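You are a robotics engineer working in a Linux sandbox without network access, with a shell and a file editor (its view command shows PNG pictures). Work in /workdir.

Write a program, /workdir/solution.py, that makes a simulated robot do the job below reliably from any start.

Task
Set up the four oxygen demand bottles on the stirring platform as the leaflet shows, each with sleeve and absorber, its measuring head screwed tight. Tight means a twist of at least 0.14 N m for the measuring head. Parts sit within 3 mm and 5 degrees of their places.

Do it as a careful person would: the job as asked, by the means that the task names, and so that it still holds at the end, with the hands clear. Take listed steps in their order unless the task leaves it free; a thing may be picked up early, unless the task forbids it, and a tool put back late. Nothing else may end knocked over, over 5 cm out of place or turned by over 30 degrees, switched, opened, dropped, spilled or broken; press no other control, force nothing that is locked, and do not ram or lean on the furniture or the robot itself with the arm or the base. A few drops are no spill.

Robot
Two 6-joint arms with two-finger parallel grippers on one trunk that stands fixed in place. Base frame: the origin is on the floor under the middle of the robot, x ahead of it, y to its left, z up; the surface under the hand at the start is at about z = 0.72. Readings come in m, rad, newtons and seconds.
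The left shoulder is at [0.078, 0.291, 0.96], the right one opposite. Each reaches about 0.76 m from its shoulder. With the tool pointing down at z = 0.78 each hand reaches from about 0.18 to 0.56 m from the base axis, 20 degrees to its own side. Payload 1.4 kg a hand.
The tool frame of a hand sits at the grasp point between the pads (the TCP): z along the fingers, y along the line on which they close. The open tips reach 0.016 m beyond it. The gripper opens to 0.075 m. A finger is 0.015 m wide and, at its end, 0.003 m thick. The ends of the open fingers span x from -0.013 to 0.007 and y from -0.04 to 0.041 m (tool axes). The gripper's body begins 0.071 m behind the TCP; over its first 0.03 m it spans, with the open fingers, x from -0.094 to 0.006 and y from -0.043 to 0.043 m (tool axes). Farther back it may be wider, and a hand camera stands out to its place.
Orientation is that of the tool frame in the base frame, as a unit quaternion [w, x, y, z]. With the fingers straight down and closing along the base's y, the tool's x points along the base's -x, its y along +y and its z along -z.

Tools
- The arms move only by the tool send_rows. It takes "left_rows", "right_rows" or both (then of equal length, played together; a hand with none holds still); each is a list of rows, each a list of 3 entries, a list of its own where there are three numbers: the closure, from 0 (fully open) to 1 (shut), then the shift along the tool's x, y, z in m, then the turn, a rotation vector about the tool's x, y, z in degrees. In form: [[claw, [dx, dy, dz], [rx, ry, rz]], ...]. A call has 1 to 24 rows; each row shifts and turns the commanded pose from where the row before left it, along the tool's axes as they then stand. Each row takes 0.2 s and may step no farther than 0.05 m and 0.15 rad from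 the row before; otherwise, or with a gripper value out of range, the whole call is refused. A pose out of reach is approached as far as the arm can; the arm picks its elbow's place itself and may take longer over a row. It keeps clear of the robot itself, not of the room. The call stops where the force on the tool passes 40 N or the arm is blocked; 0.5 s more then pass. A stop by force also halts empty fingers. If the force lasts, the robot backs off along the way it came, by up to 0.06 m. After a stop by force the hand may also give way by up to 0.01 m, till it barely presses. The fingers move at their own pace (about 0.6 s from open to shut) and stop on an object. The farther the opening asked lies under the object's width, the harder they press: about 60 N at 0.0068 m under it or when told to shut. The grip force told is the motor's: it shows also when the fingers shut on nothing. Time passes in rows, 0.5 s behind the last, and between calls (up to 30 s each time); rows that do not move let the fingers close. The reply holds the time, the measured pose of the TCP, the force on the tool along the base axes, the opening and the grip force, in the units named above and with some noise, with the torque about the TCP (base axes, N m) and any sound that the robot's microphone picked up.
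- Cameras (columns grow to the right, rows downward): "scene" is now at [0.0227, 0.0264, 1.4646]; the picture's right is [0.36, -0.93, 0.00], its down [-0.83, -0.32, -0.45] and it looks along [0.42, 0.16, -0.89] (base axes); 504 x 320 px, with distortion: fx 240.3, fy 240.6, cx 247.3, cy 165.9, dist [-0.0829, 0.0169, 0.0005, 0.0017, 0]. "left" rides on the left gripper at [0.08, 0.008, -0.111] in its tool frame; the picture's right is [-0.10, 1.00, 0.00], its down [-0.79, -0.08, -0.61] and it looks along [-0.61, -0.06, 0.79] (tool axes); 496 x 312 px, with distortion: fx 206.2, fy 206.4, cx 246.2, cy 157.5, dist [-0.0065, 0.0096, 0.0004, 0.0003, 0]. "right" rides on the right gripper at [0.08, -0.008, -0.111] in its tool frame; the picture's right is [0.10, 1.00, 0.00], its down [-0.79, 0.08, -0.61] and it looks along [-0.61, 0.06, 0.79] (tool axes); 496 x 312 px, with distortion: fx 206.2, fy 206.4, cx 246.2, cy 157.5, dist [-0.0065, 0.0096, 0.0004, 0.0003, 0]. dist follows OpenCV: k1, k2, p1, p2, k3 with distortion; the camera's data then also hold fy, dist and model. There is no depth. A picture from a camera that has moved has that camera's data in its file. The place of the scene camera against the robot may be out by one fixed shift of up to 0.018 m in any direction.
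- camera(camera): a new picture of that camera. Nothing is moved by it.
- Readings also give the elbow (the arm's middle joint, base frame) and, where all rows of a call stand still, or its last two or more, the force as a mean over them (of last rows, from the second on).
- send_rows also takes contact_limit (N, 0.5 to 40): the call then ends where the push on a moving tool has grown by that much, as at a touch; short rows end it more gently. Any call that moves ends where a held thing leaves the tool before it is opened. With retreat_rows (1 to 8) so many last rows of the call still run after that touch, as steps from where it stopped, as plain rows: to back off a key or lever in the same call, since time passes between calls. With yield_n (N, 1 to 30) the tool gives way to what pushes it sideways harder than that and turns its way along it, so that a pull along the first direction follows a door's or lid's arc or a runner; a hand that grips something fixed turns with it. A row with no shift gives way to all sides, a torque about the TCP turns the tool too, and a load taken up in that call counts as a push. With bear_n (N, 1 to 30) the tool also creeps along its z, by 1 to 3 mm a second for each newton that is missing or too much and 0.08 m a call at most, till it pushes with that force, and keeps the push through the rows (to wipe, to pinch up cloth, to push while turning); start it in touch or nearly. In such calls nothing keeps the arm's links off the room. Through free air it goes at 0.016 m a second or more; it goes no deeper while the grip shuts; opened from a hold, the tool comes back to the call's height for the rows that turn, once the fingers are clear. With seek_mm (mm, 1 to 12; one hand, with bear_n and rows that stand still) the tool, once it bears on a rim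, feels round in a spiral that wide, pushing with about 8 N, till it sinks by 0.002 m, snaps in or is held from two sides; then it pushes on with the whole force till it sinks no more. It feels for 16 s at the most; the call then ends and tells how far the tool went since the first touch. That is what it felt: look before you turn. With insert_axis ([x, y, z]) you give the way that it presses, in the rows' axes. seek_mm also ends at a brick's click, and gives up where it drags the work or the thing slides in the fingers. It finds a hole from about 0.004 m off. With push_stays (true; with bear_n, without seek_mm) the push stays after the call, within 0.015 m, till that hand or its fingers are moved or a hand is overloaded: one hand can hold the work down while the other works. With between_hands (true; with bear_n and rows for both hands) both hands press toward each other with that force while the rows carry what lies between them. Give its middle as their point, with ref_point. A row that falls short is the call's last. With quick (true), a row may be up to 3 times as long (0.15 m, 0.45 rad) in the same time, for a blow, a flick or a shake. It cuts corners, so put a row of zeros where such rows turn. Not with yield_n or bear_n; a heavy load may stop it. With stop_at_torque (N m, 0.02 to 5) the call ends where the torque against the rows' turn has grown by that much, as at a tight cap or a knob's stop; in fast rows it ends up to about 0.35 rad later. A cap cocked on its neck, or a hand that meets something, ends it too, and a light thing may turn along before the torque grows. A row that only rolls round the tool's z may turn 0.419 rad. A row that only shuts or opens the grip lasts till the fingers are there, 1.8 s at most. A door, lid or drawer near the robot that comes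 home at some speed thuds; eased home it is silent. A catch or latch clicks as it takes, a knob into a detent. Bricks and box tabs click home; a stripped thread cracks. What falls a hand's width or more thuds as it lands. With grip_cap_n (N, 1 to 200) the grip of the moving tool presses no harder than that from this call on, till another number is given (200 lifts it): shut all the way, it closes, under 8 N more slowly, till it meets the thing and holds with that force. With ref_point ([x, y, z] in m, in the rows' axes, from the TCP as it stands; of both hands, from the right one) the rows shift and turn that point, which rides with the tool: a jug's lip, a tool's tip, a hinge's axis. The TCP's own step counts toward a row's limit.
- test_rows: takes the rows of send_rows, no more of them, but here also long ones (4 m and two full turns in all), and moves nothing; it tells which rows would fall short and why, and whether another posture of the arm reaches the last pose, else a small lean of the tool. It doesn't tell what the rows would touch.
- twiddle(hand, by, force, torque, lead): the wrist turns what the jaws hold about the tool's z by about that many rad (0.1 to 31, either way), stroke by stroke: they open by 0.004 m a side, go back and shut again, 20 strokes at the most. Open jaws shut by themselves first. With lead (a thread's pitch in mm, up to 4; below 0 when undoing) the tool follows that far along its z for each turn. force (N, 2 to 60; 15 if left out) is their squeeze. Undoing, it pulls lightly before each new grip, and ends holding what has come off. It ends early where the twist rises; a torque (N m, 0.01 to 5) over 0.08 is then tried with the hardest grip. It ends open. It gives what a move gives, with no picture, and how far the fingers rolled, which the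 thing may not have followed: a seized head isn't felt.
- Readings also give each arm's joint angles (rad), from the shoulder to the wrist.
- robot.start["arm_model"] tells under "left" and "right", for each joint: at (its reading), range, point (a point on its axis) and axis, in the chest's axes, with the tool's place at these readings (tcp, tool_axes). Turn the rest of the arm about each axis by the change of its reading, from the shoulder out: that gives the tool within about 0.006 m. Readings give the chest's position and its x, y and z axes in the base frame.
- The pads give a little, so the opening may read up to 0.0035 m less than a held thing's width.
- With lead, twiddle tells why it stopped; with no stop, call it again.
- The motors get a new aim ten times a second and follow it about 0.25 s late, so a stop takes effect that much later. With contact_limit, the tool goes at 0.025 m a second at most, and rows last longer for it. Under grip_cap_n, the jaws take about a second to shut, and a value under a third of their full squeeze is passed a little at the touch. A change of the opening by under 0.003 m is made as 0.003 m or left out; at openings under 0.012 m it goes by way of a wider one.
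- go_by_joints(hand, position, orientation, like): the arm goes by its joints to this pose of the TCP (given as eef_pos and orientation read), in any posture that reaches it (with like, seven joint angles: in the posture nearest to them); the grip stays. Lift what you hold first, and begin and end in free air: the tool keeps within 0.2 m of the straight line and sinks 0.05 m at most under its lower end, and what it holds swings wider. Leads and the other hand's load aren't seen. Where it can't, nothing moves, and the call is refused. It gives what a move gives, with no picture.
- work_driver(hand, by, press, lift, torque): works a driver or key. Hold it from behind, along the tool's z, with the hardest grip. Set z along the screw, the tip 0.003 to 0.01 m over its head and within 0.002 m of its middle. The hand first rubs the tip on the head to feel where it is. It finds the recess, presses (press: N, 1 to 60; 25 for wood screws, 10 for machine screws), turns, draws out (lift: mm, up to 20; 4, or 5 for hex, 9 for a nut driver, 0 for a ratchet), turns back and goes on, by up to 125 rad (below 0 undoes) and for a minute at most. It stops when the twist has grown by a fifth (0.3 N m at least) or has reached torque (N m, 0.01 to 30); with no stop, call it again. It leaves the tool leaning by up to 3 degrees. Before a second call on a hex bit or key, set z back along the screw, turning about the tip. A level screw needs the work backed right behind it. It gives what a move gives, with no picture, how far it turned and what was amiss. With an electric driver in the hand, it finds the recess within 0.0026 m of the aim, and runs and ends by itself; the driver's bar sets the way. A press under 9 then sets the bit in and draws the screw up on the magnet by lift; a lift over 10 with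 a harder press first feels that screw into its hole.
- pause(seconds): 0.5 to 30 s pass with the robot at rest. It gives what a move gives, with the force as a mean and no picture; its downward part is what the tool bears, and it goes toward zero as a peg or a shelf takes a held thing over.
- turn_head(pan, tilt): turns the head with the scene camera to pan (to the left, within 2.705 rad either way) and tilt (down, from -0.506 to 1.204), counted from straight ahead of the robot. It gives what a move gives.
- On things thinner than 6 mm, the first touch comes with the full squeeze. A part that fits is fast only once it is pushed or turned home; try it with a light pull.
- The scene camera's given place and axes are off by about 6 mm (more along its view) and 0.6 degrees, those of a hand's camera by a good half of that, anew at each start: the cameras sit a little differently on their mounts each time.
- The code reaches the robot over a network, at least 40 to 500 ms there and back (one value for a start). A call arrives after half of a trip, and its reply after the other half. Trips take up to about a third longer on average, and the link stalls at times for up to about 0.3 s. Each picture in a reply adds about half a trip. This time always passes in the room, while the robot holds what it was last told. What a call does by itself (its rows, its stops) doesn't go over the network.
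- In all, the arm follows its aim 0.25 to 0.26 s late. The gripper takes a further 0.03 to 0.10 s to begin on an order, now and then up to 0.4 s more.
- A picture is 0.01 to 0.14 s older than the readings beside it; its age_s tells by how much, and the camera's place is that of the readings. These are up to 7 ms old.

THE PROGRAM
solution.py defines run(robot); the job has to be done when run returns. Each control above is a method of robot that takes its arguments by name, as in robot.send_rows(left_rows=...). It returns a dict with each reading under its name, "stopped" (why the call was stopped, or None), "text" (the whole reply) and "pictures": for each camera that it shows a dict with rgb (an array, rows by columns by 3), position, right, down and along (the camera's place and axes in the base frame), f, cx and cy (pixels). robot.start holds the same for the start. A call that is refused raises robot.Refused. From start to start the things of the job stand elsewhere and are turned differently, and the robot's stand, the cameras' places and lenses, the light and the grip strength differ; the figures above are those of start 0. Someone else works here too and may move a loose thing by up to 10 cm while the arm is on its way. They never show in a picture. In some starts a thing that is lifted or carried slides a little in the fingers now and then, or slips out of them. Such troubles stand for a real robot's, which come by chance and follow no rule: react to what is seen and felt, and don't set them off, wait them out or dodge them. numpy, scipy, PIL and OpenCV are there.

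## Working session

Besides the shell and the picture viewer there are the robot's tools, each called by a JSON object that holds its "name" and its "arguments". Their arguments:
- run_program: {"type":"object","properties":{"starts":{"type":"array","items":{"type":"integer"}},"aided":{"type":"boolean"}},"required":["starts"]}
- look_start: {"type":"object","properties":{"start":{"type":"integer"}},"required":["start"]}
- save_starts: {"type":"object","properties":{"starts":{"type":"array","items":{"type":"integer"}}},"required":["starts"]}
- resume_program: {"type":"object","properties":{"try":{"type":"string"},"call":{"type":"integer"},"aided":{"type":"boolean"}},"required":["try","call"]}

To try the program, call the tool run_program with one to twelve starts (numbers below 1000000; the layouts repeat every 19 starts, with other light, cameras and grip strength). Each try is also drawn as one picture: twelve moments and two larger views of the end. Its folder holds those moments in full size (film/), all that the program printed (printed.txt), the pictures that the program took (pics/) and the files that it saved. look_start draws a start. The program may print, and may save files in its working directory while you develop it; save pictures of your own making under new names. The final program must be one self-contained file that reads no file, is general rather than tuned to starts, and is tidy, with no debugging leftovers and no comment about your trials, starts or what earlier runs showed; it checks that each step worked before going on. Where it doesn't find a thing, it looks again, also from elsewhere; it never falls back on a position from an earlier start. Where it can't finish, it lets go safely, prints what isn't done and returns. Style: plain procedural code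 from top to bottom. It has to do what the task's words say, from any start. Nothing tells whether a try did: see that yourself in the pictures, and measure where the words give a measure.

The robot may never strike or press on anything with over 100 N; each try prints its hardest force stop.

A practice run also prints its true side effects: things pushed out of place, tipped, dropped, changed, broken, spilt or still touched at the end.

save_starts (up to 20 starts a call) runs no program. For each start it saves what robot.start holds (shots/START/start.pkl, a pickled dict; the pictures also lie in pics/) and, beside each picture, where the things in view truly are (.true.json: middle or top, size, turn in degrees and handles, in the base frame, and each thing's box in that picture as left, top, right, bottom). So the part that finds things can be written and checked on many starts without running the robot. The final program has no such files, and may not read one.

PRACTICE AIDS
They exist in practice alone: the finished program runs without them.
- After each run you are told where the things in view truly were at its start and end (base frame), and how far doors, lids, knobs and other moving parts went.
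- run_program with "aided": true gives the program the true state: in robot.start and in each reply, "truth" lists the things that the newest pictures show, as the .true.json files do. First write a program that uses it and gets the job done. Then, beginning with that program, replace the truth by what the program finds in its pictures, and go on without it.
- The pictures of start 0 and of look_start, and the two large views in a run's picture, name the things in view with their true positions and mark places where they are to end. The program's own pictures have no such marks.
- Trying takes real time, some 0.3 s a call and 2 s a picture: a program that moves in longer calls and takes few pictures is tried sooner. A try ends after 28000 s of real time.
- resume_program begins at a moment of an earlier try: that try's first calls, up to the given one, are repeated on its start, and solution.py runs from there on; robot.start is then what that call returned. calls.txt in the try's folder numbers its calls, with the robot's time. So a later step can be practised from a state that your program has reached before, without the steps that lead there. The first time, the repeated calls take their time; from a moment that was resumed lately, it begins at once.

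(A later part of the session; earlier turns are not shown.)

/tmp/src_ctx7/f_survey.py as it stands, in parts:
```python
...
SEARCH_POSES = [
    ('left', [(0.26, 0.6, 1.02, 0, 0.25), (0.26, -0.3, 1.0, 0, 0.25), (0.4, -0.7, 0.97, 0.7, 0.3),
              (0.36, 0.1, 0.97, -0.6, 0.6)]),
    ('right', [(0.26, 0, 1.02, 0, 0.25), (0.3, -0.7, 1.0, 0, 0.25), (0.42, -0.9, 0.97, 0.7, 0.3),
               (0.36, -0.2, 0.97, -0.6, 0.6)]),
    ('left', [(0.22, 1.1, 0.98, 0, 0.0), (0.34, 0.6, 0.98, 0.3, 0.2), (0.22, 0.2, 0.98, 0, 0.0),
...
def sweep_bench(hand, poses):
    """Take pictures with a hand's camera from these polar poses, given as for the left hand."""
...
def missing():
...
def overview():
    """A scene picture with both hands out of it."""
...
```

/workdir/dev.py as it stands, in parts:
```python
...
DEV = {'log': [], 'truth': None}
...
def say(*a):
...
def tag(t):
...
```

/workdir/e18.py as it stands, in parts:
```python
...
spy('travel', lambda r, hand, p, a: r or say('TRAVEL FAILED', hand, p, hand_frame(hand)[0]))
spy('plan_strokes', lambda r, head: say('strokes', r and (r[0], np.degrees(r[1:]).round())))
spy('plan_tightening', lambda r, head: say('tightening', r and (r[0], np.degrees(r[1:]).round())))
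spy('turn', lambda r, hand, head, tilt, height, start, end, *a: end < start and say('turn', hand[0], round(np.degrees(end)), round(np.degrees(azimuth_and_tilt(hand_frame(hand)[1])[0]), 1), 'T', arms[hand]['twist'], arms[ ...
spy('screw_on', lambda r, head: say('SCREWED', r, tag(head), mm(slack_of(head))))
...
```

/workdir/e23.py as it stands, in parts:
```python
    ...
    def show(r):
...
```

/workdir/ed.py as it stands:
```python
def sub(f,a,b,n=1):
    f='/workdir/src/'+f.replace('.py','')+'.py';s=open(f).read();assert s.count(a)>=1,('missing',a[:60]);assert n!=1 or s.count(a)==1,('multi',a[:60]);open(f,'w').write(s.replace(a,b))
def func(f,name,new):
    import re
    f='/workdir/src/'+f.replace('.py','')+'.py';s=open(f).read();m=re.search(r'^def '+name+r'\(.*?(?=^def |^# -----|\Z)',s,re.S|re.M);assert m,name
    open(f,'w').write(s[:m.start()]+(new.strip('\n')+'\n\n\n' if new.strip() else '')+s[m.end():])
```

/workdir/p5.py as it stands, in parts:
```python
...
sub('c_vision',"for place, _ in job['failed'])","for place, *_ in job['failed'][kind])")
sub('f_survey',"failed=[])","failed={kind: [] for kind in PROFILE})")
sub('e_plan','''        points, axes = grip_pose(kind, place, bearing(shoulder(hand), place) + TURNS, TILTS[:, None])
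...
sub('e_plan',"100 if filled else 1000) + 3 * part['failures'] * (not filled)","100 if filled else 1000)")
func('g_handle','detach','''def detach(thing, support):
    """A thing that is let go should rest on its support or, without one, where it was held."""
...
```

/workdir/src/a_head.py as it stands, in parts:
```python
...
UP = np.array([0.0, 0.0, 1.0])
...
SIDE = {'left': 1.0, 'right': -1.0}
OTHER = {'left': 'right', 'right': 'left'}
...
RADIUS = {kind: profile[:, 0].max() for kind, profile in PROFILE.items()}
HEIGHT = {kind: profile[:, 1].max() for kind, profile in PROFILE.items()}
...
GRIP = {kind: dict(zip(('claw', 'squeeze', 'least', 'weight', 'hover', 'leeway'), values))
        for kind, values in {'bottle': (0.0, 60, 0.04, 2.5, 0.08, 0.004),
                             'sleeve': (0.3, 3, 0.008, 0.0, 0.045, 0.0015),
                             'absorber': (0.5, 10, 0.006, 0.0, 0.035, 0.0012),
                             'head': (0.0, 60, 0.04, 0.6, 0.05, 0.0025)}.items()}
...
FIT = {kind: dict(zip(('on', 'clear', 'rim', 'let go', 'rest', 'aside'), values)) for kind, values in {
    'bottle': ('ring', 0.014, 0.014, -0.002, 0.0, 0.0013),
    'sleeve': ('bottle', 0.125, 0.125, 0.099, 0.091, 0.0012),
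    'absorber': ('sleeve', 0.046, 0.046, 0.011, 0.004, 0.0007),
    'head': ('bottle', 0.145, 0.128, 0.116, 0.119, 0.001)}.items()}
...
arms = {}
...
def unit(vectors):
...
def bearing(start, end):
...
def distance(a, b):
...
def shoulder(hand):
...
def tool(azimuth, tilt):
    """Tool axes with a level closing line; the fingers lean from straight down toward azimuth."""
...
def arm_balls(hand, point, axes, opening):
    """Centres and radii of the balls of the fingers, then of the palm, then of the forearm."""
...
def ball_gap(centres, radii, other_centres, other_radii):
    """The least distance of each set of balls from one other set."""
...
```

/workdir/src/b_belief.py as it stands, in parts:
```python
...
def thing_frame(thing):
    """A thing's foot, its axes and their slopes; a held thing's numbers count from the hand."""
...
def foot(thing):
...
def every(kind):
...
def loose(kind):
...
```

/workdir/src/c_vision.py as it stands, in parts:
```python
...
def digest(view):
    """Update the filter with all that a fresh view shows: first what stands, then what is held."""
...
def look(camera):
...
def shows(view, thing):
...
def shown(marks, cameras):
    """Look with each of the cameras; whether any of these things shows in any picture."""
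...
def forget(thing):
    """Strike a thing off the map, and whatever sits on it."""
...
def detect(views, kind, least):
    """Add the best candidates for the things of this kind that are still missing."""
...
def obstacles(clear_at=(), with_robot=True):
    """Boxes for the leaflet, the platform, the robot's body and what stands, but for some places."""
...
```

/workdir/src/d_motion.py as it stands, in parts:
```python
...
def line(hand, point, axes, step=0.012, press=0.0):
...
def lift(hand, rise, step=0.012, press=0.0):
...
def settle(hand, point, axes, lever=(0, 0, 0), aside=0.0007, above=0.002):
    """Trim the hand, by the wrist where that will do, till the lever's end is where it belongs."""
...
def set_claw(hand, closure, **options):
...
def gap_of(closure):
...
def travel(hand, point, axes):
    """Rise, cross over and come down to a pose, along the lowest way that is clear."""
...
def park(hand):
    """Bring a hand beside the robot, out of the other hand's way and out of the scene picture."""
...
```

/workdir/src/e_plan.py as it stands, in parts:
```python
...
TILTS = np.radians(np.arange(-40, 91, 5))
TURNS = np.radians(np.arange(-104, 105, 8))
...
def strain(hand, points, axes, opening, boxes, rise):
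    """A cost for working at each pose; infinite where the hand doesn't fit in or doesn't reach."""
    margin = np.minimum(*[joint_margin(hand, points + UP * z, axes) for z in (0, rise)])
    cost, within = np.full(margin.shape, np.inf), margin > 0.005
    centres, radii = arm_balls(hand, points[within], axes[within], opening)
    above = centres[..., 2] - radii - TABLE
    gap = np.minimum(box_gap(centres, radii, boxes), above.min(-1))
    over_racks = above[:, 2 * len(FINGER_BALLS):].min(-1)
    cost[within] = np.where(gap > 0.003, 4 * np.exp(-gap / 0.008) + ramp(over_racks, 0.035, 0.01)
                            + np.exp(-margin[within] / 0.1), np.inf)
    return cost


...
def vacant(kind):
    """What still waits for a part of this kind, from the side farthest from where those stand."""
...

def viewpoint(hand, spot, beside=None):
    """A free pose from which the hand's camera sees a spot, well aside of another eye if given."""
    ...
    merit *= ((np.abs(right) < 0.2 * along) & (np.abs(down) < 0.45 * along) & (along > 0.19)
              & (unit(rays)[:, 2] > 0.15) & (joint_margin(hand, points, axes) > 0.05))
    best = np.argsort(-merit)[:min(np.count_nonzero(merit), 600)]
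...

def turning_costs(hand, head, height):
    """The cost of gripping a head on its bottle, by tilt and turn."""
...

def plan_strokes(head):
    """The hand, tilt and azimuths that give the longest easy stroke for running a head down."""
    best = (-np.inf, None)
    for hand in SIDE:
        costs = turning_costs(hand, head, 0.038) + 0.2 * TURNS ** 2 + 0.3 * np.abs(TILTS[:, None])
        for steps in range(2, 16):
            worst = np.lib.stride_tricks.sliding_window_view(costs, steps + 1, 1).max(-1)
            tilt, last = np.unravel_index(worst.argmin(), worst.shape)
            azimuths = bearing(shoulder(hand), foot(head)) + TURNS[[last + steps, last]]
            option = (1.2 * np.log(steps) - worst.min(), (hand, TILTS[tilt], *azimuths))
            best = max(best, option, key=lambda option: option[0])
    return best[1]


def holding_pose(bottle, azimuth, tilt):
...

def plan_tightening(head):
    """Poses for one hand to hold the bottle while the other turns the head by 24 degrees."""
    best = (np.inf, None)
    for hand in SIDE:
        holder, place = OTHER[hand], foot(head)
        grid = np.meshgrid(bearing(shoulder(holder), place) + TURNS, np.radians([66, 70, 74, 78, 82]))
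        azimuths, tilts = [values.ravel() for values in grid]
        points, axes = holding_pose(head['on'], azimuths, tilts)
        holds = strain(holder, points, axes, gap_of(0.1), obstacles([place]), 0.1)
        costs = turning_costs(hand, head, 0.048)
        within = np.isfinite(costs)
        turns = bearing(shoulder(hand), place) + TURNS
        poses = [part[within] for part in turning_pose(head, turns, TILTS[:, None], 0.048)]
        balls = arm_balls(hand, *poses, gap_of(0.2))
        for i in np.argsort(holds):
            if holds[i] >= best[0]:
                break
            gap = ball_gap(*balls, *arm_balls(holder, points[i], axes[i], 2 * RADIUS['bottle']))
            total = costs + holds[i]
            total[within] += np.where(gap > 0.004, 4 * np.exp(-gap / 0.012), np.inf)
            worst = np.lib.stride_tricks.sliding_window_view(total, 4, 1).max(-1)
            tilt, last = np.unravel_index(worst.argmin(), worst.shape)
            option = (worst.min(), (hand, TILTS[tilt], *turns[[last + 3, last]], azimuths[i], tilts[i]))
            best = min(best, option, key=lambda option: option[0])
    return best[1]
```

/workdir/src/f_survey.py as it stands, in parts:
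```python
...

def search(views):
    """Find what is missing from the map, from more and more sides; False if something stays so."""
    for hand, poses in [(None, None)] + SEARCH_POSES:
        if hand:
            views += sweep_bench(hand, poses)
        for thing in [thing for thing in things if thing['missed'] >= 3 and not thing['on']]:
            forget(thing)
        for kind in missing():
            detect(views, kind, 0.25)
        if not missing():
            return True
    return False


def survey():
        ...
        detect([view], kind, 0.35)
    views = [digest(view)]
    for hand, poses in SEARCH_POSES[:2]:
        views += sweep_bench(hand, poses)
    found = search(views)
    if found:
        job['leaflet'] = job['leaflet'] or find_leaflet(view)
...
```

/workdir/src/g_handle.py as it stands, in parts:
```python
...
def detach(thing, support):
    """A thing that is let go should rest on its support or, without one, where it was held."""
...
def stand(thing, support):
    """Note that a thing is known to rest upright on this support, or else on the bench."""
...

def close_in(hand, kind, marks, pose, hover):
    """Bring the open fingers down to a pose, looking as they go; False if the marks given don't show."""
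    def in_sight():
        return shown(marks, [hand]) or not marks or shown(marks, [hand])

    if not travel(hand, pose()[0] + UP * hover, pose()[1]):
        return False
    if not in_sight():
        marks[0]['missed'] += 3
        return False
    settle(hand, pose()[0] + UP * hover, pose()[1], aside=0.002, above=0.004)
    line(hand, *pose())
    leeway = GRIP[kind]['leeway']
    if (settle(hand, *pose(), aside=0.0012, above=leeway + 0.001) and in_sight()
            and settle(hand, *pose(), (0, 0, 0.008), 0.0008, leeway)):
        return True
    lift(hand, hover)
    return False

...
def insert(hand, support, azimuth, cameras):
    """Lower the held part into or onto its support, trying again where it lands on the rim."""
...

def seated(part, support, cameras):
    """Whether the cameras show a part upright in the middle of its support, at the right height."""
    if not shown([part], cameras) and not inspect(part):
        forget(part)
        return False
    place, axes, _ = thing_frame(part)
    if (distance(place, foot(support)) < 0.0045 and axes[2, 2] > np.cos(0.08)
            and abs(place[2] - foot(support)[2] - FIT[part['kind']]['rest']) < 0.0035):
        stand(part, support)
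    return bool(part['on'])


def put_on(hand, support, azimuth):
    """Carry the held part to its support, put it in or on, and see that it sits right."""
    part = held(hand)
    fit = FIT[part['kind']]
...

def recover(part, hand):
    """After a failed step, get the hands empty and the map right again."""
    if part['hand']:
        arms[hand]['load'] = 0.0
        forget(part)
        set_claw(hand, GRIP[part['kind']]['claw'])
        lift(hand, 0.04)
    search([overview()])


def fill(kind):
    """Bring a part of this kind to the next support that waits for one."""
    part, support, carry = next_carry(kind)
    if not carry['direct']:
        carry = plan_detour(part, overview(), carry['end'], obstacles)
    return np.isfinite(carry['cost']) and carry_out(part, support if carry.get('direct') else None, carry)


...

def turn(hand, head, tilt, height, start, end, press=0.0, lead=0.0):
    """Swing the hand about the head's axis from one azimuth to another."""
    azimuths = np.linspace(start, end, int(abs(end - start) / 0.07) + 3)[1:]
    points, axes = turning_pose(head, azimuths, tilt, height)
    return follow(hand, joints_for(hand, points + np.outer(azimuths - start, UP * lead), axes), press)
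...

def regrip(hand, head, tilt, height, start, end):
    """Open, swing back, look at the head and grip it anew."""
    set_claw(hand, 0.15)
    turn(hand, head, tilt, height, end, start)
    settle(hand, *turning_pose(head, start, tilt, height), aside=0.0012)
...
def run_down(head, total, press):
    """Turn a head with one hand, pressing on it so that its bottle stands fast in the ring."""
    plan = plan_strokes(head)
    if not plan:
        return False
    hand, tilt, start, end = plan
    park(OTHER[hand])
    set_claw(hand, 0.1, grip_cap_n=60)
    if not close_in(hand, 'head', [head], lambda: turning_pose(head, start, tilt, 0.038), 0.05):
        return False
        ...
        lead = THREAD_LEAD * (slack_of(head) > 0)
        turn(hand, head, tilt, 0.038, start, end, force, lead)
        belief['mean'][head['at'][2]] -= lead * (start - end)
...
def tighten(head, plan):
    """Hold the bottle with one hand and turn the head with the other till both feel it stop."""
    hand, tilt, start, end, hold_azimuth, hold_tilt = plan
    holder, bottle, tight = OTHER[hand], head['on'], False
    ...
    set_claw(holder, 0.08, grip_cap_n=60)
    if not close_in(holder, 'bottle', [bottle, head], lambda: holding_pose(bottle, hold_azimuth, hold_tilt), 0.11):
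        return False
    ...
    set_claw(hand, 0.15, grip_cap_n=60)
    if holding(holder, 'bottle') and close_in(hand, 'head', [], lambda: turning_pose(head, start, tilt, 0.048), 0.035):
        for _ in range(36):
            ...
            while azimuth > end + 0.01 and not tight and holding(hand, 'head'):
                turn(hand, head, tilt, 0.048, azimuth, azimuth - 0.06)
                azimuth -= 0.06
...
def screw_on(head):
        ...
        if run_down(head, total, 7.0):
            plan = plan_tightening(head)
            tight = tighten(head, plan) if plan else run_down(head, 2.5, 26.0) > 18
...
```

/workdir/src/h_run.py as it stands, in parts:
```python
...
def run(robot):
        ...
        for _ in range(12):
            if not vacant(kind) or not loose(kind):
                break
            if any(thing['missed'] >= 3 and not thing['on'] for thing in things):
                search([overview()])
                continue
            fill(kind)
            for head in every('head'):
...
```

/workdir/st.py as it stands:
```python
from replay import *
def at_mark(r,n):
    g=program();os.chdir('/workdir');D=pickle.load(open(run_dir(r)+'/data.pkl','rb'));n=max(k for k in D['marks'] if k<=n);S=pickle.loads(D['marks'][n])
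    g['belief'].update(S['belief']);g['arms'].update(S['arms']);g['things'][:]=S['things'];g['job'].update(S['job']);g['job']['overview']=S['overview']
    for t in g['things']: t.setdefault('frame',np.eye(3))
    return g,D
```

```bash
cd /workdir && cat > /tmp/ed4.py <<'E'
import sys;sys.path.insert(0,'/workdir')
from ed import *
# a grip on the head is (tilt, height, how far the TCP stays short of the axis)
func('e_plan','turning_pose','''
def turning_pose(head, azimuth, tilt, height, short):
    """The hand's pose for gripping a head on its bottle at some height, short of the head's axis."""
    axes = tool(azimuth, tilt)
    return foot(head) + UP * height - axes[..., 2] * short, axes
''')
func('e_plan','turning_costs','''
def turning_costs(hand, head, height, short):
    """The cost of gripping a head on its bottle, by tilt and turn, and the poses for it."""
    poses = turning_pose(head, bearing(shoulder(hand), foot(head)) + TURNS, TILTS[:, None], height, short)
    return strain(hand, *poses, gap_of(0.15), obstacles([foot(head)]), 0.035), poses
''')
func('e_plan','plan_strokes','''
def plan_strokes(head):
    """The hand, grip and azimuths that give the longest easy stroke for running a head down."""
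    best = (-np.inf, None)
    for hand in SIDE:
        costs = turning_costs(hand, head, 0.038, 0.0)[0] + 0.2 * TURNS ** 2 + 0.3 * np.abs(TILTS[:, None])
        for steps in range(2, 16):
            worst = np.lib.stride_tricks.sliding_window_view(costs, steps + 1, 1).max(-1)
            tilt, last = np.unravel_index(worst.argmin(), worst.shape)
            azimuths = bearing(shoulder(hand), foot(head)) + TURNS[[last + steps, last]]
            option = (1.2 * np.log(steps) - worst.min(), (hand, (TILTS[tilt], 0.038, 0.0), *azimuths))
            best = max(best, option, key=lambda option: option[0])
    return best[1]
''')
func('e_plan','plan_tightening','''
def plan_tightening(head):
    """Poses for one hand to hold the bottle while the other turns the head in short strokes."""
    best = (np.inf, None)
    for hand, (short, steps, drawback) in itertools.product(SIDE, [(0.005, 3, 0), (0.011, 3, 1), (0.012, 2, 3)]):
        holder, place = OTHER[hand], foot(head)
        grid = np.meshgrid(bearing(shoulder(holder), place) + TURNS, np.radians([66, 70, 74, 78, 82]))
        azimuths, tilts = [values.ravel() for values in grid]
        points, axes = holding_pose(head['on'], azimuths, tilts)
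        holds = strain(holder, points, axes, gap_of(0.1), obstacles([place]), 0.1) + drawback
        costs, poses = turning_costs(hand, head, 0.048, short)
        within = np.isfinite(costs)
        balls = arm_balls(hand, *[part[within] for part in poses], gap_of(0.2))
        for i in np.argsort(holds):
            if holds[i] >= best[0]:
                break
            gap = ball_gap(*balls, *arm_balls(holder, points[i], axes[i], 2 * RADIUS['bottle']))
            total = costs + holds[i]
            total[within] += np.where(gap > 0.004, 4 * np.exp(-gap / 0.012), np.inf)
            worst = np.lib.stride_tricks.sliding_window_view(total, steps + 1, 1).max(-1)
            tilt, last = np.unravel_index(worst.argmin(), worst.shape)
            turns = bearing(shoulder(hand), place) + TURNS[[last + steps, last]]
            option = (worst.min(), (hand, (TILTS[tilt], 0.048, short), *turns, (azimuths[i], tilts[i])))
            best = min(best, option, key=lambda option: option[0])
    return best[1]
''')
sub('e_plan',"+ np.exp(-margin[within] / 0.1), np.inf)","+ 2 * np.exp(-margin[within] / 0.08), np.inf)")
s=open('/workdir/src/g_handle.py').read()
for a,b in [("def turn(hand, head, tilt, height, start","def turn(hand, head, grip, start"),("def regrip(hand, head, tilt, height, start","def regrip(hand, head, grip, start"),
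 ("tilt, height)","*grip)"),("head, tilt, height, end","head, grip, end"),("tilt, 0.038)","*grip)"),("tilt, 0.048)","*grip)"),("head, tilt, 0.038,","head, grip,"),("head, tilt, 0.048,","head, grip,"),
 ("hand, tilt, start, end = plan","hand, grip, start, end = plan"),("hand, tilt, start, end, hold_azimuth, hold_tilt = plan","hand, grip, start, end, hold = plan"),("bottle, hold_azimuth, hold_tilt)","bottle, *hold)")]:
    assert a in s,a;s=s.replace(a,b)
open('/workdir/src/g_handle.py','w').write(s)
func('g_handle','close_in','''
def close_in(hand, kind, marks, pose, hover):
    """Bring the open fingers down to a pose, looking as they go; False if the marks given don't show."""
    if not travel(hand, pose()[0] + UP * hover, pose()[1]):
        return False
    if not shown(marks, [hand]) and marks and not shown(marks, [hand]):
        marks[0]['missed'] += 3
        return False
    settle(hand, pose()[0] + UP * hover, pose()[1], aside=0.002, above=0.004)
    line(hand, *pose())
    leeway = GRIP[kind]['leeway']
    if settle(hand, *pose(), aside=0.0012, above=leeway + 0.001):
        look(hand)
        if settle(hand, *pose(), (0, 0, 0.008), 0.0008, leeway):
            return True
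    lift(hand, hover)
    return False
''')
func('g_handle','inspect','''
def close_up(hand, thing):
    """Look at a thing from near by, from above if it is white and small; whether it shows."""
    park(OTHER[hand])
    pose = viewpoint(hand, foot(thing) + UP * 0.7 * HEIGHT[thing['kind']],
                     steepness=0.7 if thing['kind'] == 'absorber' else 0.15)
    return bool(pose) and travel(hand, *pose) and shown([thing], [hand])


def inspect(thing):
    """Look at a thing with one hand's camera after the other; whether one of them shows it."""
    return any(close_up(hand, thing) for hand in sorted(SIDE, key=lambda hand: distance(shoulder(hand), foot(thing))))
''')
func('g_handle','seated','''
def seated(part, support, cameras):
    """Whether some camera shows a part upright in the middle of its support, at the right height."""
    seen = False
    for hand in (None, 'left', 'right'):
        detach(part, support)
        seen = close_up(hand, part) if hand else shown([part], cameras)
        place, axes, _ = thing_frame(part)
        if (seen and distance(place, foot(support)) < 0.0045 and axes[2, 2] > np.cos(0.08)
                and abs(place[2] - foot(support)[2] - FIT[part['kind']]['rest']) < 0.0035):
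            stand(part, support)
            return True
    part['missed'] += 3
    return False
''')
sub('g_handle',"    seen = False\n    for hand in (None","    for hand in (None")
sub('e_plan',"def viewpoint(hand, spot, beside=None):","def viewpoint(hand, spot, beside=None, steepness=0.15):")
sub('e_plan',"(unit(rays)[:, 2] > 0.15)","(unit(rays)[:, 2] > steepness)")
func('g_handle','recover','''
def recover(part, hand):
    """After a failed step, get the hand empty and clear."""
    if part['hand']:
        arms[hand]['load'] = 0.0
        forget(part)
        set_claw(hand, GRIP[part['kind']]['claw'])
        lift(hand, 0.04)


def review():
    """Strike off what is no longer at its place and look for it; False if something stays lost."""
    for thing in [thing for thing in things if thing['missed'] >= 3 and not thing['on']]:
        if not inspect(thing):
            forget(thing)
    return not missing() or search([overview()])
''')
func('f_survey','search','''
def search(views):
    """Find what is missing from the map, from more and more sides; False if something stays so."""
    for round_, (hand, poses) in enumerate(SEARCH_POSES):
        views += sweep_bench(hand, poses)
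        for thing in [thing for thing in things if thing['missed'] >= 3 and not thing['on']]:
            forget(thing)
        for kind in missing() if round_ else []:
            detect(views, kind, 0.25)
        if round_ and not missing():
            return True
    return False
''')
sub('f_survey',"""    views = [digest(view)]
    for hand, poses in SEARCH_POSES[:2]:
        views += sweep_bench(hand, poses)
    found = search(views)
""","""    found = search([digest(view)])
""")
sub('f_survey',"""        for thing in [thing for thing in things if thing['missed'] >= 3 and not thing['on']]:
            forget(thing)
        for kind in missing() if round_ else []:
            detect(views, kind, 0.25)
        if round_ and not missing():
""","""        if not round_:
            continue
        for thing in [thing for thing in things if thing['missed'] >= 3 and not thing['on']]:
            forget(thing)
        for kind in missing():
            detect(views, kind, 0.25)
        if not missing():
""")
sub('h_run',"""            if not vacant(kind) or not loose(kind):
                break
            if any(thing['missed'] >= 3 and not thing['on'] for thing in things):
                search([overview()])
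                continue
""","""            review()
            if not vacant(kind) or not loose(kind):
                break
""")
E
python3 /tmp/ed4.py; python3 - <<'E'
s=open('/workdir/e18.py').read()
s=s.replace("r and (r[0], np.degrees(r[1:]).round())))\nspy('plan_t","r and (r[0], np.degrees([r[1][0], *r[2:4]]).round())))\nspy('plan_t").replace("say('tightening', r and (r[0], np.degrees(r[1:]).round()))","say('tightening', r and (r[0], r[1][2], np.degrees([r[1][0], *r[2:4], *r[4]]).round()))").replace("lambda r, hand, head, tilt, height, start, end, *a","lambda r, hand, head, grip, start, end, *a")
s+="\nspy('inspect', lambda r, t: say('inspect', r, tag(t)))\nbefore('search', lambda views: len(DEV['log']) > 10 and print('search', missing(), len(DEV['log']), end='; '))\n"
open('/workdir/e18.py','w').write(s)
E
sh mk.sh; python3 - <<'E'
from st import *
g,D=at_mark('030_start2016',844);globals().update({k:v for k,v in g.items() if k not in('run','data')})
head=[h for h in every('head') if h['on']][0]
print(plan_strokes(head),plan_tightening(head))
E
python3 sim.py 3
```

```text
('left', (np.float64(1.0471975511965976), 0.038, 0.0), np.float64(0.7915921571893723), np.float64(-1.163176605044277)) ('right', (np.float64(1.5707963267948966), 0.048, 0.011), np.float64(0.980473348135485), np.float64(0.5615943276568459), (np.float64(-1.163176605044277), np.float64(1.4311699866353502)))
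== 3
[False, False, False, False]
calls 911 cpu 55
4 4 4 0 {'thing': (0.018, 858), 'body': (0.031, 887), 'table': (0.022, 503), 'arm': (0.018, 874)} 1105
```

{"name": "run_program", "arguments": {"starts": [2002,2008,2016,2019,2012,2013,2020,2021,2024], "aided": true}}

```text
start 2002: the program ran to its end; ended at 2112 s after 1308 calls; force stops 0; side effects: none; picture: runs/034_start2002/film.png
truly, at the start (base frame, m): stirring platform middle [0.478, 0.165, 0.741], turned -90.0 degrees; oxygen demand bottle middle [0.517, 0.52, 0.782], turned 162.0 degrees; rubber sleeve middle [0.389, 0.467, 0.743], turned 131.0 degrees; absorber capsule middle [0.257, 0.129, 0.752], turned -83.0 degrees; oxygen demand bottle middle [0.524, 0.692, 0.782], turned -132.0 degrees; rubber sleeve middle [0.58, 0.196, 0.743], turned -173.0 degrees; absorber capsule middle [0.262, 0.087, 0.752], turned -83.0 degrees; oxygen demand bottle middle [0.269, 0.493, 0.782], turned 21.0 degrees; rubber sleeve middle [0.378, 0.079, 0.743], turned 120.0 degrees; absorber capsule middle [0.267, 0.045, 0.752], turned -83.0 degrees; oxygen demand bottle middle [0.641, 0.457, 0.782], turned -34.0 degrees; rubber sleeve middle [0.366, -0.087, 0.743], turned 109.0 degrees; absorber capsule middle [0.272, 0.003, 0.752], turned -83.0 degrees; measuring head middle [0.577, -0.148, 0.747], turned 73.0 degrees; measuring head middle [0.481, -0.104, 0.747], turned 151.0 degrees; measuring head middle [0.46, -0.205, 0.747], turned 46.0 degrees
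truly, at the end (base frame, m): stirring platform middle [0.478, 0.165, 0.741], turned -90.0 degrees; oxygen demand bottle middle [0.479, 0.034, 0.81], turned -28.0 degrees; oxygen demand bottle middle [0.477, 0.12, 0.81], turned 3.0 degrees; oxygen demand bottle middle [0.478, 0.296, 0.81], turned -127.0 degrees; oxygen demand bottle middle [0.479, 0.209, 0.81], turned 139.0 degrees; measuring head middle [0.479, 0.034, 0.886], turned -20.0 degrees; measuring head middle [0.478, 0.296, 0.886], turned 68.0 degrees; measuring head middle [0.477, 0.12, 0.886], turned -19.0 degrees; measuring head middle [0.479, 0.209, 0.886], turned -150.0 degrees; sleeve holder middle [0.318, 0.3, 0.731], turned -90.0 degrees
recover h5 941; [True, True, True, True]
calls 1308 cpu 55

start 2008: the program ran to its end; ended at 449 s after 229 calls; force stops 0; side effects: none; picture: runs/034_start2008/film.png
truly, at the start (base frame, m): stirring platform middle [0.39, 0.172, 0.741], turned -95.0 degrees; oxygen demand bottle middle [0.452, 0.609, 0.782], turned 159.0 degrees; rubber sleeve middle [0.266, 0.215, 0.743], turned -77.0 degrees; absorber capsule middle [0.272, 0.143, 0.752], turned -106.0 degrees; oxygen demand bottle middle [0.429, 0.456, 0.782], turned 60.0 degrees; rubber sleeve middle [0.547, 0.41, 0.743], turned 13.0 degrees; absorber capsule middle [0.26, 0.103, 0.752], turned -106.0 degrees; oxygen demand bottle middle [0.327, 0.562, 0.782], turned -116.0 degrees; rubber sleeve middle [0.202, 0.286, 0.743], turned 100.0 degrees; absorber capsule middle [0.249, 0.062, 0.752], turned -106.0 degrees; oxygen demand bottle middle [0.636, 0.506, 0.782], turned 165.0 degrees; rubber sleeve middle [0.51, 0.111, 0.743], turned 133.0 degrees; absorber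 capsule middle [0.237, 0.022, 0.752], turned -106.0 degrees; measuring head middle [0.28, -0.098, 0.747], turned 95.0 degrees; measuring head middle [0.521, 0.033, 0.747], turned -83.0 degrees; measuring head middle [0.481, -0.075, 0.747], turned -62.0 degrees
truly, at the end (base frame, m): stirring platform middle [0.39, 0.172, 0.741], turned -95.0 degrees; oxygen demand bottle middle [0.394, 0.216, 0.81], turned 160.0 degrees; rubber sleeve middle [0.266, 0.215, 0.743], turned -77.0 degrees; absorber capsule middle [0.272, 0.143, 0.752], turned -106.0 degrees; oxygen demand bottle middle [0.379, 0.04, 0.81], turned -2.0 degrees; rubber sleeve middle [0.547, 0.41, 0.743], turned 13.0 degrees; absorber capsule middle [0.26, 0.103, 0.752], turned -106.0 degrees; oxygen demand bottle middle [0.394, 0.65, 0.748], turned 135.0 degrees; rubber sleeve middle [0.202, 0.286, 0.743], turned 100.0 degrees; absorber capsule middle [0.249, 0.062, 0.752], turned -106.0 degrees; oxygen demand bottle middle [0.387, 0.128, 0.81], turned 93.0 degrees; rubber sleeve middle [0.51, 0.111, 0.743], turned 133.0 degrees; absorber capsule middle [0.237, 0.022, 0.752], turned -106.0 degrees; measuring head middle [0.28, -0.098, 0.747], turned 95.0 degrees; measuring head middle [0.521, 0.033, 0.747], turned -83.0 degrees; measuring head middle [0.481, -0.075, 0.747], turned -62.0 degrees
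recover b14 110; search ['bottle'] 114; search ['bottle'] 192; Not done: bottle
[None, None, None, None]
calls 229 cpu 18

start 2016: the program ran to its end; ended at 1703 s after 1307 calls; force stops 0; side effects: none; picture: runs/034_start2016/film.png
truly, at the start (base frame, m): stirring platform middle [0.613, 0.06, 0.741], turned -105.0 degrees; oxygen demand bottle middle [0.356, 0.366, 0.782], turned -92.0 degrees; rubber sleeve middle [0.699, 0.316, 0.743], turned -42.0 degrees; absorber capsule middle [0.459, 0.005, 0.752], turned -120.0 degrees; oxygen demand bottle middle [0.742, 0.401, 0.782], turned 26.0 degrees; rubber sleeve middle [0.567, 0.334, 0.743], turned 141.0 degrees; absorber capsule middle [0.438, -0.031, 0.752], turned -120.0 degrees; oxygen demand bottle middle [0.443, 0.517, 0.782], turned 34.0 degrees; rubber sleeve middle [0.444, 0.403, 0.743], turned 122.0 degrees; absorber capsule middle [0.416, -0.067, 0.752], turned -120.0 degrees; oxygen demand bottle middle [0.779, 0.504, 0.782], turned -79.0 degrees; rubber sleeve middle [0.477, 0.071, 0.743], turned -2.0 degrees; absorber capsule middle [0.395, -0.104, 0.752], turned -120.0 degrees; measuring head middle [0.54, -0.211, 0.747], turned 61.0 degrees; measuring head middle [0.719, -0.226, 0.747], turned -2.0 degrees; measuring head middle [0.418, -0.24, 0.747], turned 163.0 degrees
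truly, at the end (base frame, m): stirring platform middle [0.613, 0.06, 0.741], turned -105.0 degrees; oxygen demand bottle middle [0.572, 0.001, 0.792], turned 122.0 degrees; rubber sleeve middle [0.646, 0.188, 0.862], turned -58.0 degrees; oxygen demand bottle middle [0.624, 0.102, 0.81], turned -42.0 degrees; rubber sleeve middle [0.624, 0.103, 0.862], turned 124.0 degrees; absorber capsule middle [0.623, 0.103, 0.868], turned -58.0 degrees; oxygen demand bottle middle [0.58, -0.069, 0.81], turned -23.0 degrees; rubber sleeve middle [0.528, -0.022, 0.806], turned 101.0 degrees; absorber capsule middle [0.414, -0.066, 0.752], turned -111.0 degrees; oxygen demand bottle middle [0.647, 0.187, 0.81], turned -146.0 degrees; rubber sleeve middle [0.58, -0.069, 0.862], turned -29.0 degrees; absorber capsule middle [0.523, -0.026, 0.807], turned -91.0 degrees; measuring head middle [0.54, -0.211, 0.747], turned 61.0 degrees; measuring head middle [0.719, -0.226, 0.747], turned -2.0 degrees; measuring head middle [0.418, -0.24, 0.747], turned 163.0 degrees; measuring head middle [0.429, -0.373, 0.747], turned -30.0 degrees
recover a16 670; search ['absorber'] 671; recover a17 1055; recover a17 1120; recover a17 1193; recover a17 1244; ^^^^^^^^^^
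  File "solution.py", line 1911, in outer
    return inner(*a, **k)
  File "solution.py", line 1634, in carry_out
    recover(part, hand)
    ~~~~~~~^^^^^^^^^^^^
  File "solution.py", line 1910, in outer
    note(*a, **k)
    ~~~~^^^^^^^^^
  File "solution.py", line 1940, in too_many
    raise SystemError('gave up')
SystemError: gave up

calls 1307 cpu 53

start 2019: the program ran to its end; ended at 2347 s after 1300 calls; force stops 0; side effects: none; picture: runs/034_start2019/film.png
truly, at the start (base frame, m): stirring platform middle [0.479, 0.191, 0.741], turned -87.0 degrees; oxygen demand bottle middle [0.487, 0.58, 0.782], turned 144.0 degrees; rubber sleeve middle [0.651, 0.465, 0.743], turned 38.0 degrees; absorber capsule middle [0.349, 0.148, 0.752], turned -93.0 degrees; oxygen demand bottle middle [0.676, 0.536, 0.782], turned 180.0 degrees; rubber sleeve middle [0.423, 0.418, 0.743], turned -146.0 degrees; absorber capsule middle [0.347, 0.106, 0.752], turned -93.0 degrees; oxygen demand bottle middle [0.286, 0.634, 0.782], turned 74.0 degrees; rubber sleeve middle [0.295, 0.201, 0.743], turned 4.0 degrees; absorber capsule middle [0.345, 0.065, 0.752], turned -93.0 degrees; oxygen demand bottle middle [0.488, 0.474, 0.782], turned -177.0 degrees; rubber sleeve middle [0.586, 0.33, 0.743], turned -26.0 degrees; absorber capsule middle [0.343, 0.023, 0.752], turned -93.0 degrees; measuring head middle [0.316, -0.092, 0.747], turned 95.0 degrees; measuring head middle [0.559, -0.067, 0.747], turned -125.0 degrees; measuring head middle [0.46, -0.109, 0.747], turned -142.0 degrees
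truly, at the end (base frame, m): stirring platform middle [0.479, 0.191, 0.741], turned -87.0 degrees; oxygen demand bottle middle [0.477, 0.234, 0.81], turned -71.0 degrees; oxygen demand bottle middle [0.473, 0.323, 0.81], turned -23.0 degrees; oxygen demand bottle middle [0.595, -0.048, 0.782], turned -42.0 degrees; oxygen demand bottle middle [0.482, 0.146, 0.81], turned -10.0 degrees; measuring head middle [0.477, 0.234, 0.886], turned -30.0 degrees; measuring head middle [0.595, -0.048, 0.866], turned -118.0 degrees; measuring head middle [0.473, 0.323, 0.886], turned 160.0 degrees; measuring head middle [0.482, 0.146, 0.886], turned -116.0 degrees; sleeve holder middle [0.318, 0.35, 0.731], turned -90.0 degrees
recover h4 509; search ['head'] 514; recover h7 1197; recover h7 1203; search ['head'] 1213; recover h21 1254; search ['head'] 1263; Not done: head
[True, True, True]
calls 1300 cpu 71

start 2012: the program ran to its end; ended at 1936 s after 1215 calls; force stops 0; side effects: none; picture: runs/034_start2012/film.png
truly, at the start (base frame, m): stirring platform middle [0.426, 0.115, 0.741], turned -90.0 degrees; oxygen demand bottle middle [0.359, 0.423, 0.782], turned 116.0 degrees; rubber sleeve middle [0.347, 0.338, 0.743], turned -25.0 degrees; absorber capsule middle [0.267, 0.109, 0.752], turned -87.0 degrees; oxygen demand bottle middle [0.24, 0.451, 0.782], turned 58.0 degrees; rubber sleeve middle [0.206, 0.07, 0.743], turned -18.0 degrees; absorber capsule middle [0.269, 0.067, 0.752], turned -87.0 degrees; oxygen demand bottle middle [0.436, 0.62, 0.782], turned 88.0 degrees; rubber sleeve middle [0.334, -0.165, 0.743], turned -49.0 degrees; absorber capsule middle [0.271, 0.025, 0.752], turned -87.0 degrees; oxygen demand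 bottle middle [0.5, 0.403, 0.782], turned -61.0 degrees; rubber sleeve middle [0.334, 0.168, 0.743], turned -82.0 degrees; absorber capsule middle [0.273, -0.017, 0.752], turned -87.0 degrees; measuring head middle [0.522, -0.123, 0.747], turned -62.0 degrees; measuring head middle [0.411, -0.143, 0.747], turned 154.0 degrees; measuring head middle [0.381, -0.274, 0.747], turned 8.0 degrees
truly, at the end (base frame, m): stirring platform middle [0.426, 0.115, 0.741], turned -90.0 degrees; oxygen demand bottle middle [0.427, 0.07, 0.81], turned -91.0 degrees; oxygen demand bottle middle [0.429, -0.017, 0.81], turned -177.0 degrees; oxygen demand bottle middle [0.427, 0.158, 0.81], turned -135.0 degrees; oxygen demand bottle middle [0.425, 0.245, 0.81], turned 114.0 degrees; measuring head middle [0.427, 0.07, 0.886], turned -151.0 degrees; measuring head middle [0.427, 0.158, 0.886], turned 59.0 degrees; measuring head middle [0.429, -0.017, 0.886], turned -58.0 degrees; measuring head middle [0.425, 0.245, 0.886], turned -93.0 degrees; yellow stopcock middle [0.265, 0.825, 0.749], turned -90.0 degrees; sleeve holder middle [0.268, 0.25, 0.731], turned -90.0 degrees
[True, True, True, True]
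calls 1215 cpu 52

start 2013: the program ran to its end; ended at 1943 s after 1147 calls; force stops 0; side effects: none; picture: runs/034_start2013/film.png
truly, at the start (base frame, m): stirring platform middle [0.488, 0.252, 0.741], turned 125.0 degrees; rubber sleeve middle [0.238, 0.345, 0.743], turned 73.0 degrees; absorber capsule middle [0.34, 0.024, 0.752], turned -20.0 degrees; oxygen demand bottle middle [0.301, 0.419, 0.782], turned 47.0 degrees; rubber sleeve middle [0.227, 0.282, 0.743], turned 121.0 degrees; absorber capsule middle [0.38, 0.009, 0.752], turned -20.0 degrees; rubber sleeve middle [0.447, 0.08, 0.743], turned -117.0 degrees; absorber capsule middle [0.419, -0.006, 0.752], turned -20.0 degrees; oxygen demand bottle middle [0.126, 0.521, 0.782], turned 74.0 degrees; rubber sleeve middle [0.194, 0.17, 0.743], turned 106.0 degrees; absorber capsule middle [0.459, -0.02, 0.752], turned -20.0 degrees; measuring head middle [0.524, -0.122, 0.747], turned -95.0 degrees; measuring head middle [0.629, -0.144, 0.747], turned 23.0 degrees; measuring head middle [0.698, 0.003, 0.747], turned 96.0 degrees; measuring head middle [0.787, -0.111, 0.747], turned 117.0 degrees; sleeve holder middle [0.243, 0.217, 0.731], turned -41.0 degrees
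truly, at the end (base frame, m): stirring platform middle [0.488, 0.252, 0.741], turned 125.0 degrees; oxygen demand bottle middle [0.413, 0.359, 0.81], turned 104.0 degrees; oxygen demand bottle middle [0.564, 0.143, 0.81], turned -20.0 degrees; rubber sleeve middle [0.565, 0.144, 0.862], turned 34.0 degrees; oxygen demand bottle middle [0.463, 0.287, 0.81], turned -171.0 degrees; oxygen demand bottle middle [0.514, 0.215, 0.81], turned 108.0 degrees; absorber capsule middle [0.564, 0.144, 0.868], turned 0.0 degrees; measuring head middle [0.463, 0.287, 0.886], turned 141.0 degrees; measuring head middle [0.514, 0.215, 0.886], turned -87.0 degrees; measuring head middle [0.413, 0.359, 0.886], turned -37.0 degrees; measuring head middle [0.787, -0.111, 0.747], turned 117.0 degrees; green cartridge middle [-0.065, 0.649, 0.763], turned -45.0 degrees; orange cartridge middle [-0.093, 0.677, 0.763], turned -45.0 degrees; yellow stopcock middle [-0.148, 0.594, 0.749], turned -45.0 degrees; blue cartridge middle [-0.122, 0.706, 0.763], turned -45.0 degrees; purple stopcock middle [-0.177, 0.622, 0.749], turned -45.0 degrees
Not done: head
[True, None, True, True]
calls 1147 cpu 65

start 2020: the program ran to its end; ended at 2277 s after 1292 calls; force stops 0; side effects: none; picture: runs/034_start2020/film.png
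truly, at the start (base frame, m): stirring platform middle [0.521, 0.107, 0.741], turned -88.0 degrees; oxygen demand bottle middle [0.726, 0.361, 0.782], turned -145.0 degrees; rubber sleeve middle [0.426, 0.222, 0.743], turned -97.0 degrees; absorber capsule middle [0.389, 0.054, 0.752], turned -90.0 degrees; oxygen demand bottle middle [0.59, 0.388, 0.782], turned -170.0 degrees; rubber sleeve middle [0.421, 0.164, 0.743], turned -2.0 degrees; absorber capsule middle [0.389, 0.012, 0.752], turned -90.0 degrees; oxygen demand bottle middle [0.689, 0.459, 0.782], turned 6.0 degrees; rubber sleeve middle [0.321, 0.025, 0.743], turned 52.0 degrees; absorber capsule middle [0.389, -0.03, 0.752], turned -90.0 degrees; oxygen demand bottle middle [0.345, 0.402, 0.782], turned 75.0 degrees; rubber sleeve middle [0.483, 0.448, 0.743], turned 57.0 degrees; absorber capsule middle [0.389, -0.072, 0.752], turned -90.0 degrees; measuring head middle [0.505, -0.152, 0.747], turned 78.0 degrees; measuring head middle [0.667, -0.196, 0.747], turned -52.0 degrees; measuring head middle [0.423, -0.244, 0.747], turned -133.0 degrees
truly, at the end (base frame, m): stirring platform middle [0.521, 0.107, 0.741], turned -88.0 degrees; oxygen demand bottle middle [0.517, 0.237, 0.81], turned 54.0 degrees; oxygen demand bottle middle [0.527, -0.026, 0.81], turned 63.0 degrees; oxygen demand bottle middle [0.519, 0.149, 0.81], turned 179.0 degrees; oxygen demand bottle middle [0.523, 0.061, 0.81], turned -92.0 degrees; measuring head middle [0.519, 0.149, 0.886], turned -77.0 degrees; measuring head middle [0.523, 0.061, 0.886], turned -96.0 degrees; measuring head middle [0.517, 0.237, 0.886], turned 144.0 degrees; measuring head middle [0.527, -0.026, 0.886], turned -117.0 degrees
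[True, True, True, True]
calls 1292 cpu 51

start 2021: the program ran to its end; ended at 2057 s after 1254 calls; force stops 0; side effects: none; picture: runs/034_start2021/film.png
truly, at the start (base frame, m): stirring platform middle [0.478, 0.165, 0.741], turned -90.0 degrees; oxygen demand bottle middle [0.517, 0.519, 0.782], turned 162.0 degrees; rubber sleeve middle [0.389, 0.467, 0.743], turned 131.0 degrees; absorber capsule middle [0.257, 0.128, 0.752], turned -83.0 degrees; oxygen demand bottle middle [0.525, 0.692, 0.782], turned -132.0 degrees; rubber sleeve middle [0.58, 0.196, 0.743], turned -173.0 degrees; absorber capsule middle [0.262, 0.087, 0.752], turned -83.0 degrees; oxygen demand bottle middle [0.269, 0.493, 0.782], turned 21.0 degrees; rubber sleeve middle [0.379, 0.079, 0.743], turned 120.0 degrees; absorber capsule middle [0.267, 0.045, 0.752], turned -83.0 degrees; oxygen demand bottle middle [0.642, 0.457, 0.782], turned -34.0 degrees; rubber sleeve middle [0.366, -0.087, 0.743], turned 109.0 degrees; absorber capsule middle [0.272, 0.003, 0.752], turned -83.0 degrees; measuring head middle [0.577, -0.148, 0.747], turned 73.0 degrees; measuring head middle [0.481, -0.104, 0.747], turned 151.0 degrees; measuring head middle [0.46, -0.205, 0.747], turned 46.0 degrees
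truly, at the end (base frame, m): stirring platform middle [0.478, 0.165, 0.741], turned -90.0 degrees; oxygen demand bottle middle [0.479, 0.032, 0.81], turned -25.0 degrees; oxygen demand bottle middle [0.479, 0.12, 0.81], turned 3.0 degrees; oxygen demand bottle middle [0.478, 0.296, 0.81], turned -123.0 degrees; oxygen demand bottle middle [0.479, 0.208, 0.81], turned 138.0 degrees; measuring head middle [0.479, 0.032, 0.886], turned -17.0 degrees; measuring head middle [0.478, 0.296, 0.886], turned 70.0 degrees; measuring head middle [0.479, 0.12, 0.886], turned -38.0 degrees; measuring head middle [0.479, 0.208, 0.886], turned -154.0 degrees; sleeve holder middle [0.318, 0.3, 0.731], turned -90.0 degrees
[True, True, True, True]
calls 1254 cpu 51

start 2024: the program ran to its end; ended at 2431 s after 1214 calls; force stops 0; side effects: none; picture: runs/034_start2024/film.png
truly, at the start (base frame, m): stirring platform middle [0.443, 0.04, 0.741], turned -92.0 degrees; oxygen demand bottle middle [0.369, 0.332, 0.782], turned -76.0 degrees; rubber sleeve middle [0.234, 0.378, 0.743], turned 138.0 degrees; absorber capsule middle [0.268, 0.003, 0.752], turned -90.0 degrees; oxygen demand bottle middle [0.61, 0.333, 0.782], turned -166.0 degrees; rubber sleeve middle [0.227, 0.482, 0.743], turned 39.0 degrees; absorber capsule middle [0.268, -0.039, 0.752], turned -90.0 degrees; oxygen demand bottle middle [0.374, 0.518, 0.782], turned -97.0 degrees; rubber sleeve middle [0.292, 0.061, 0.743], turned 124.0 degrees; absorber capsule middle [0.268, -0.081, 0.752], turned -90.0 degrees; oxygen demand bottle middle [0.486, 0.456, 0.782], turned 51.0 degrees; rubber sleeve middle [0.238, -0.223, 0.743], turned 163.0 degrees; absorber capsule middle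 [0.268, -0.123, 0.752], turned -90.0 degrees; measuring head middle [0.386, -0.195, 0.747], turned -80.0 degrees; measuring head middle [0.544, -0.24, 0.747], turned 35.0 degrees; measuring head middle [0.363, -0.354, 0.747], turned 88.0 degrees
truly, at the end (base frame, m): stirring platform middle [0.443, 0.04, 0.741], turned -92.0 degrees; oxygen demand bottle middle [0.445, 0.083, 0.81], turned 86.0 degrees; oxygen demand bottle middle [0.448, 0.171, 0.81], turned 28.0 degrees; oxygen demand bottle middle [0.438, -0.093, 0.81], turned 48.0 degrees; oxygen demand bottle middle [0.441, -0.005, 0.81], turned -96.0 degrees; measuring head middle [0.438, -0.093, 0.886], turned 151.0 degrees; measuring head middle [0.445, 0.083, 0.886], turned -42.0 degrees; measuring head middle [0.441, -0.005, 0.886], turned 78.0 degrees; measuring head middle [0.448, 0.171, 0.886], turned 138.0 degrees; yellow stopcock middle [0.265, 0.775, 0.749], turned -90.0 degrees; purple stopcock middle [0.265, 0.815, 0.749], turned -90.0 degrees; green cartridge middle [0.363, 0.755, 0.763], turned -90.0 degrees; orange cartridge middle [0.363, 0.795, 0.763], turned -90.0 degrees
[True, True, True, True]
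calls 1214 cpu 52
```

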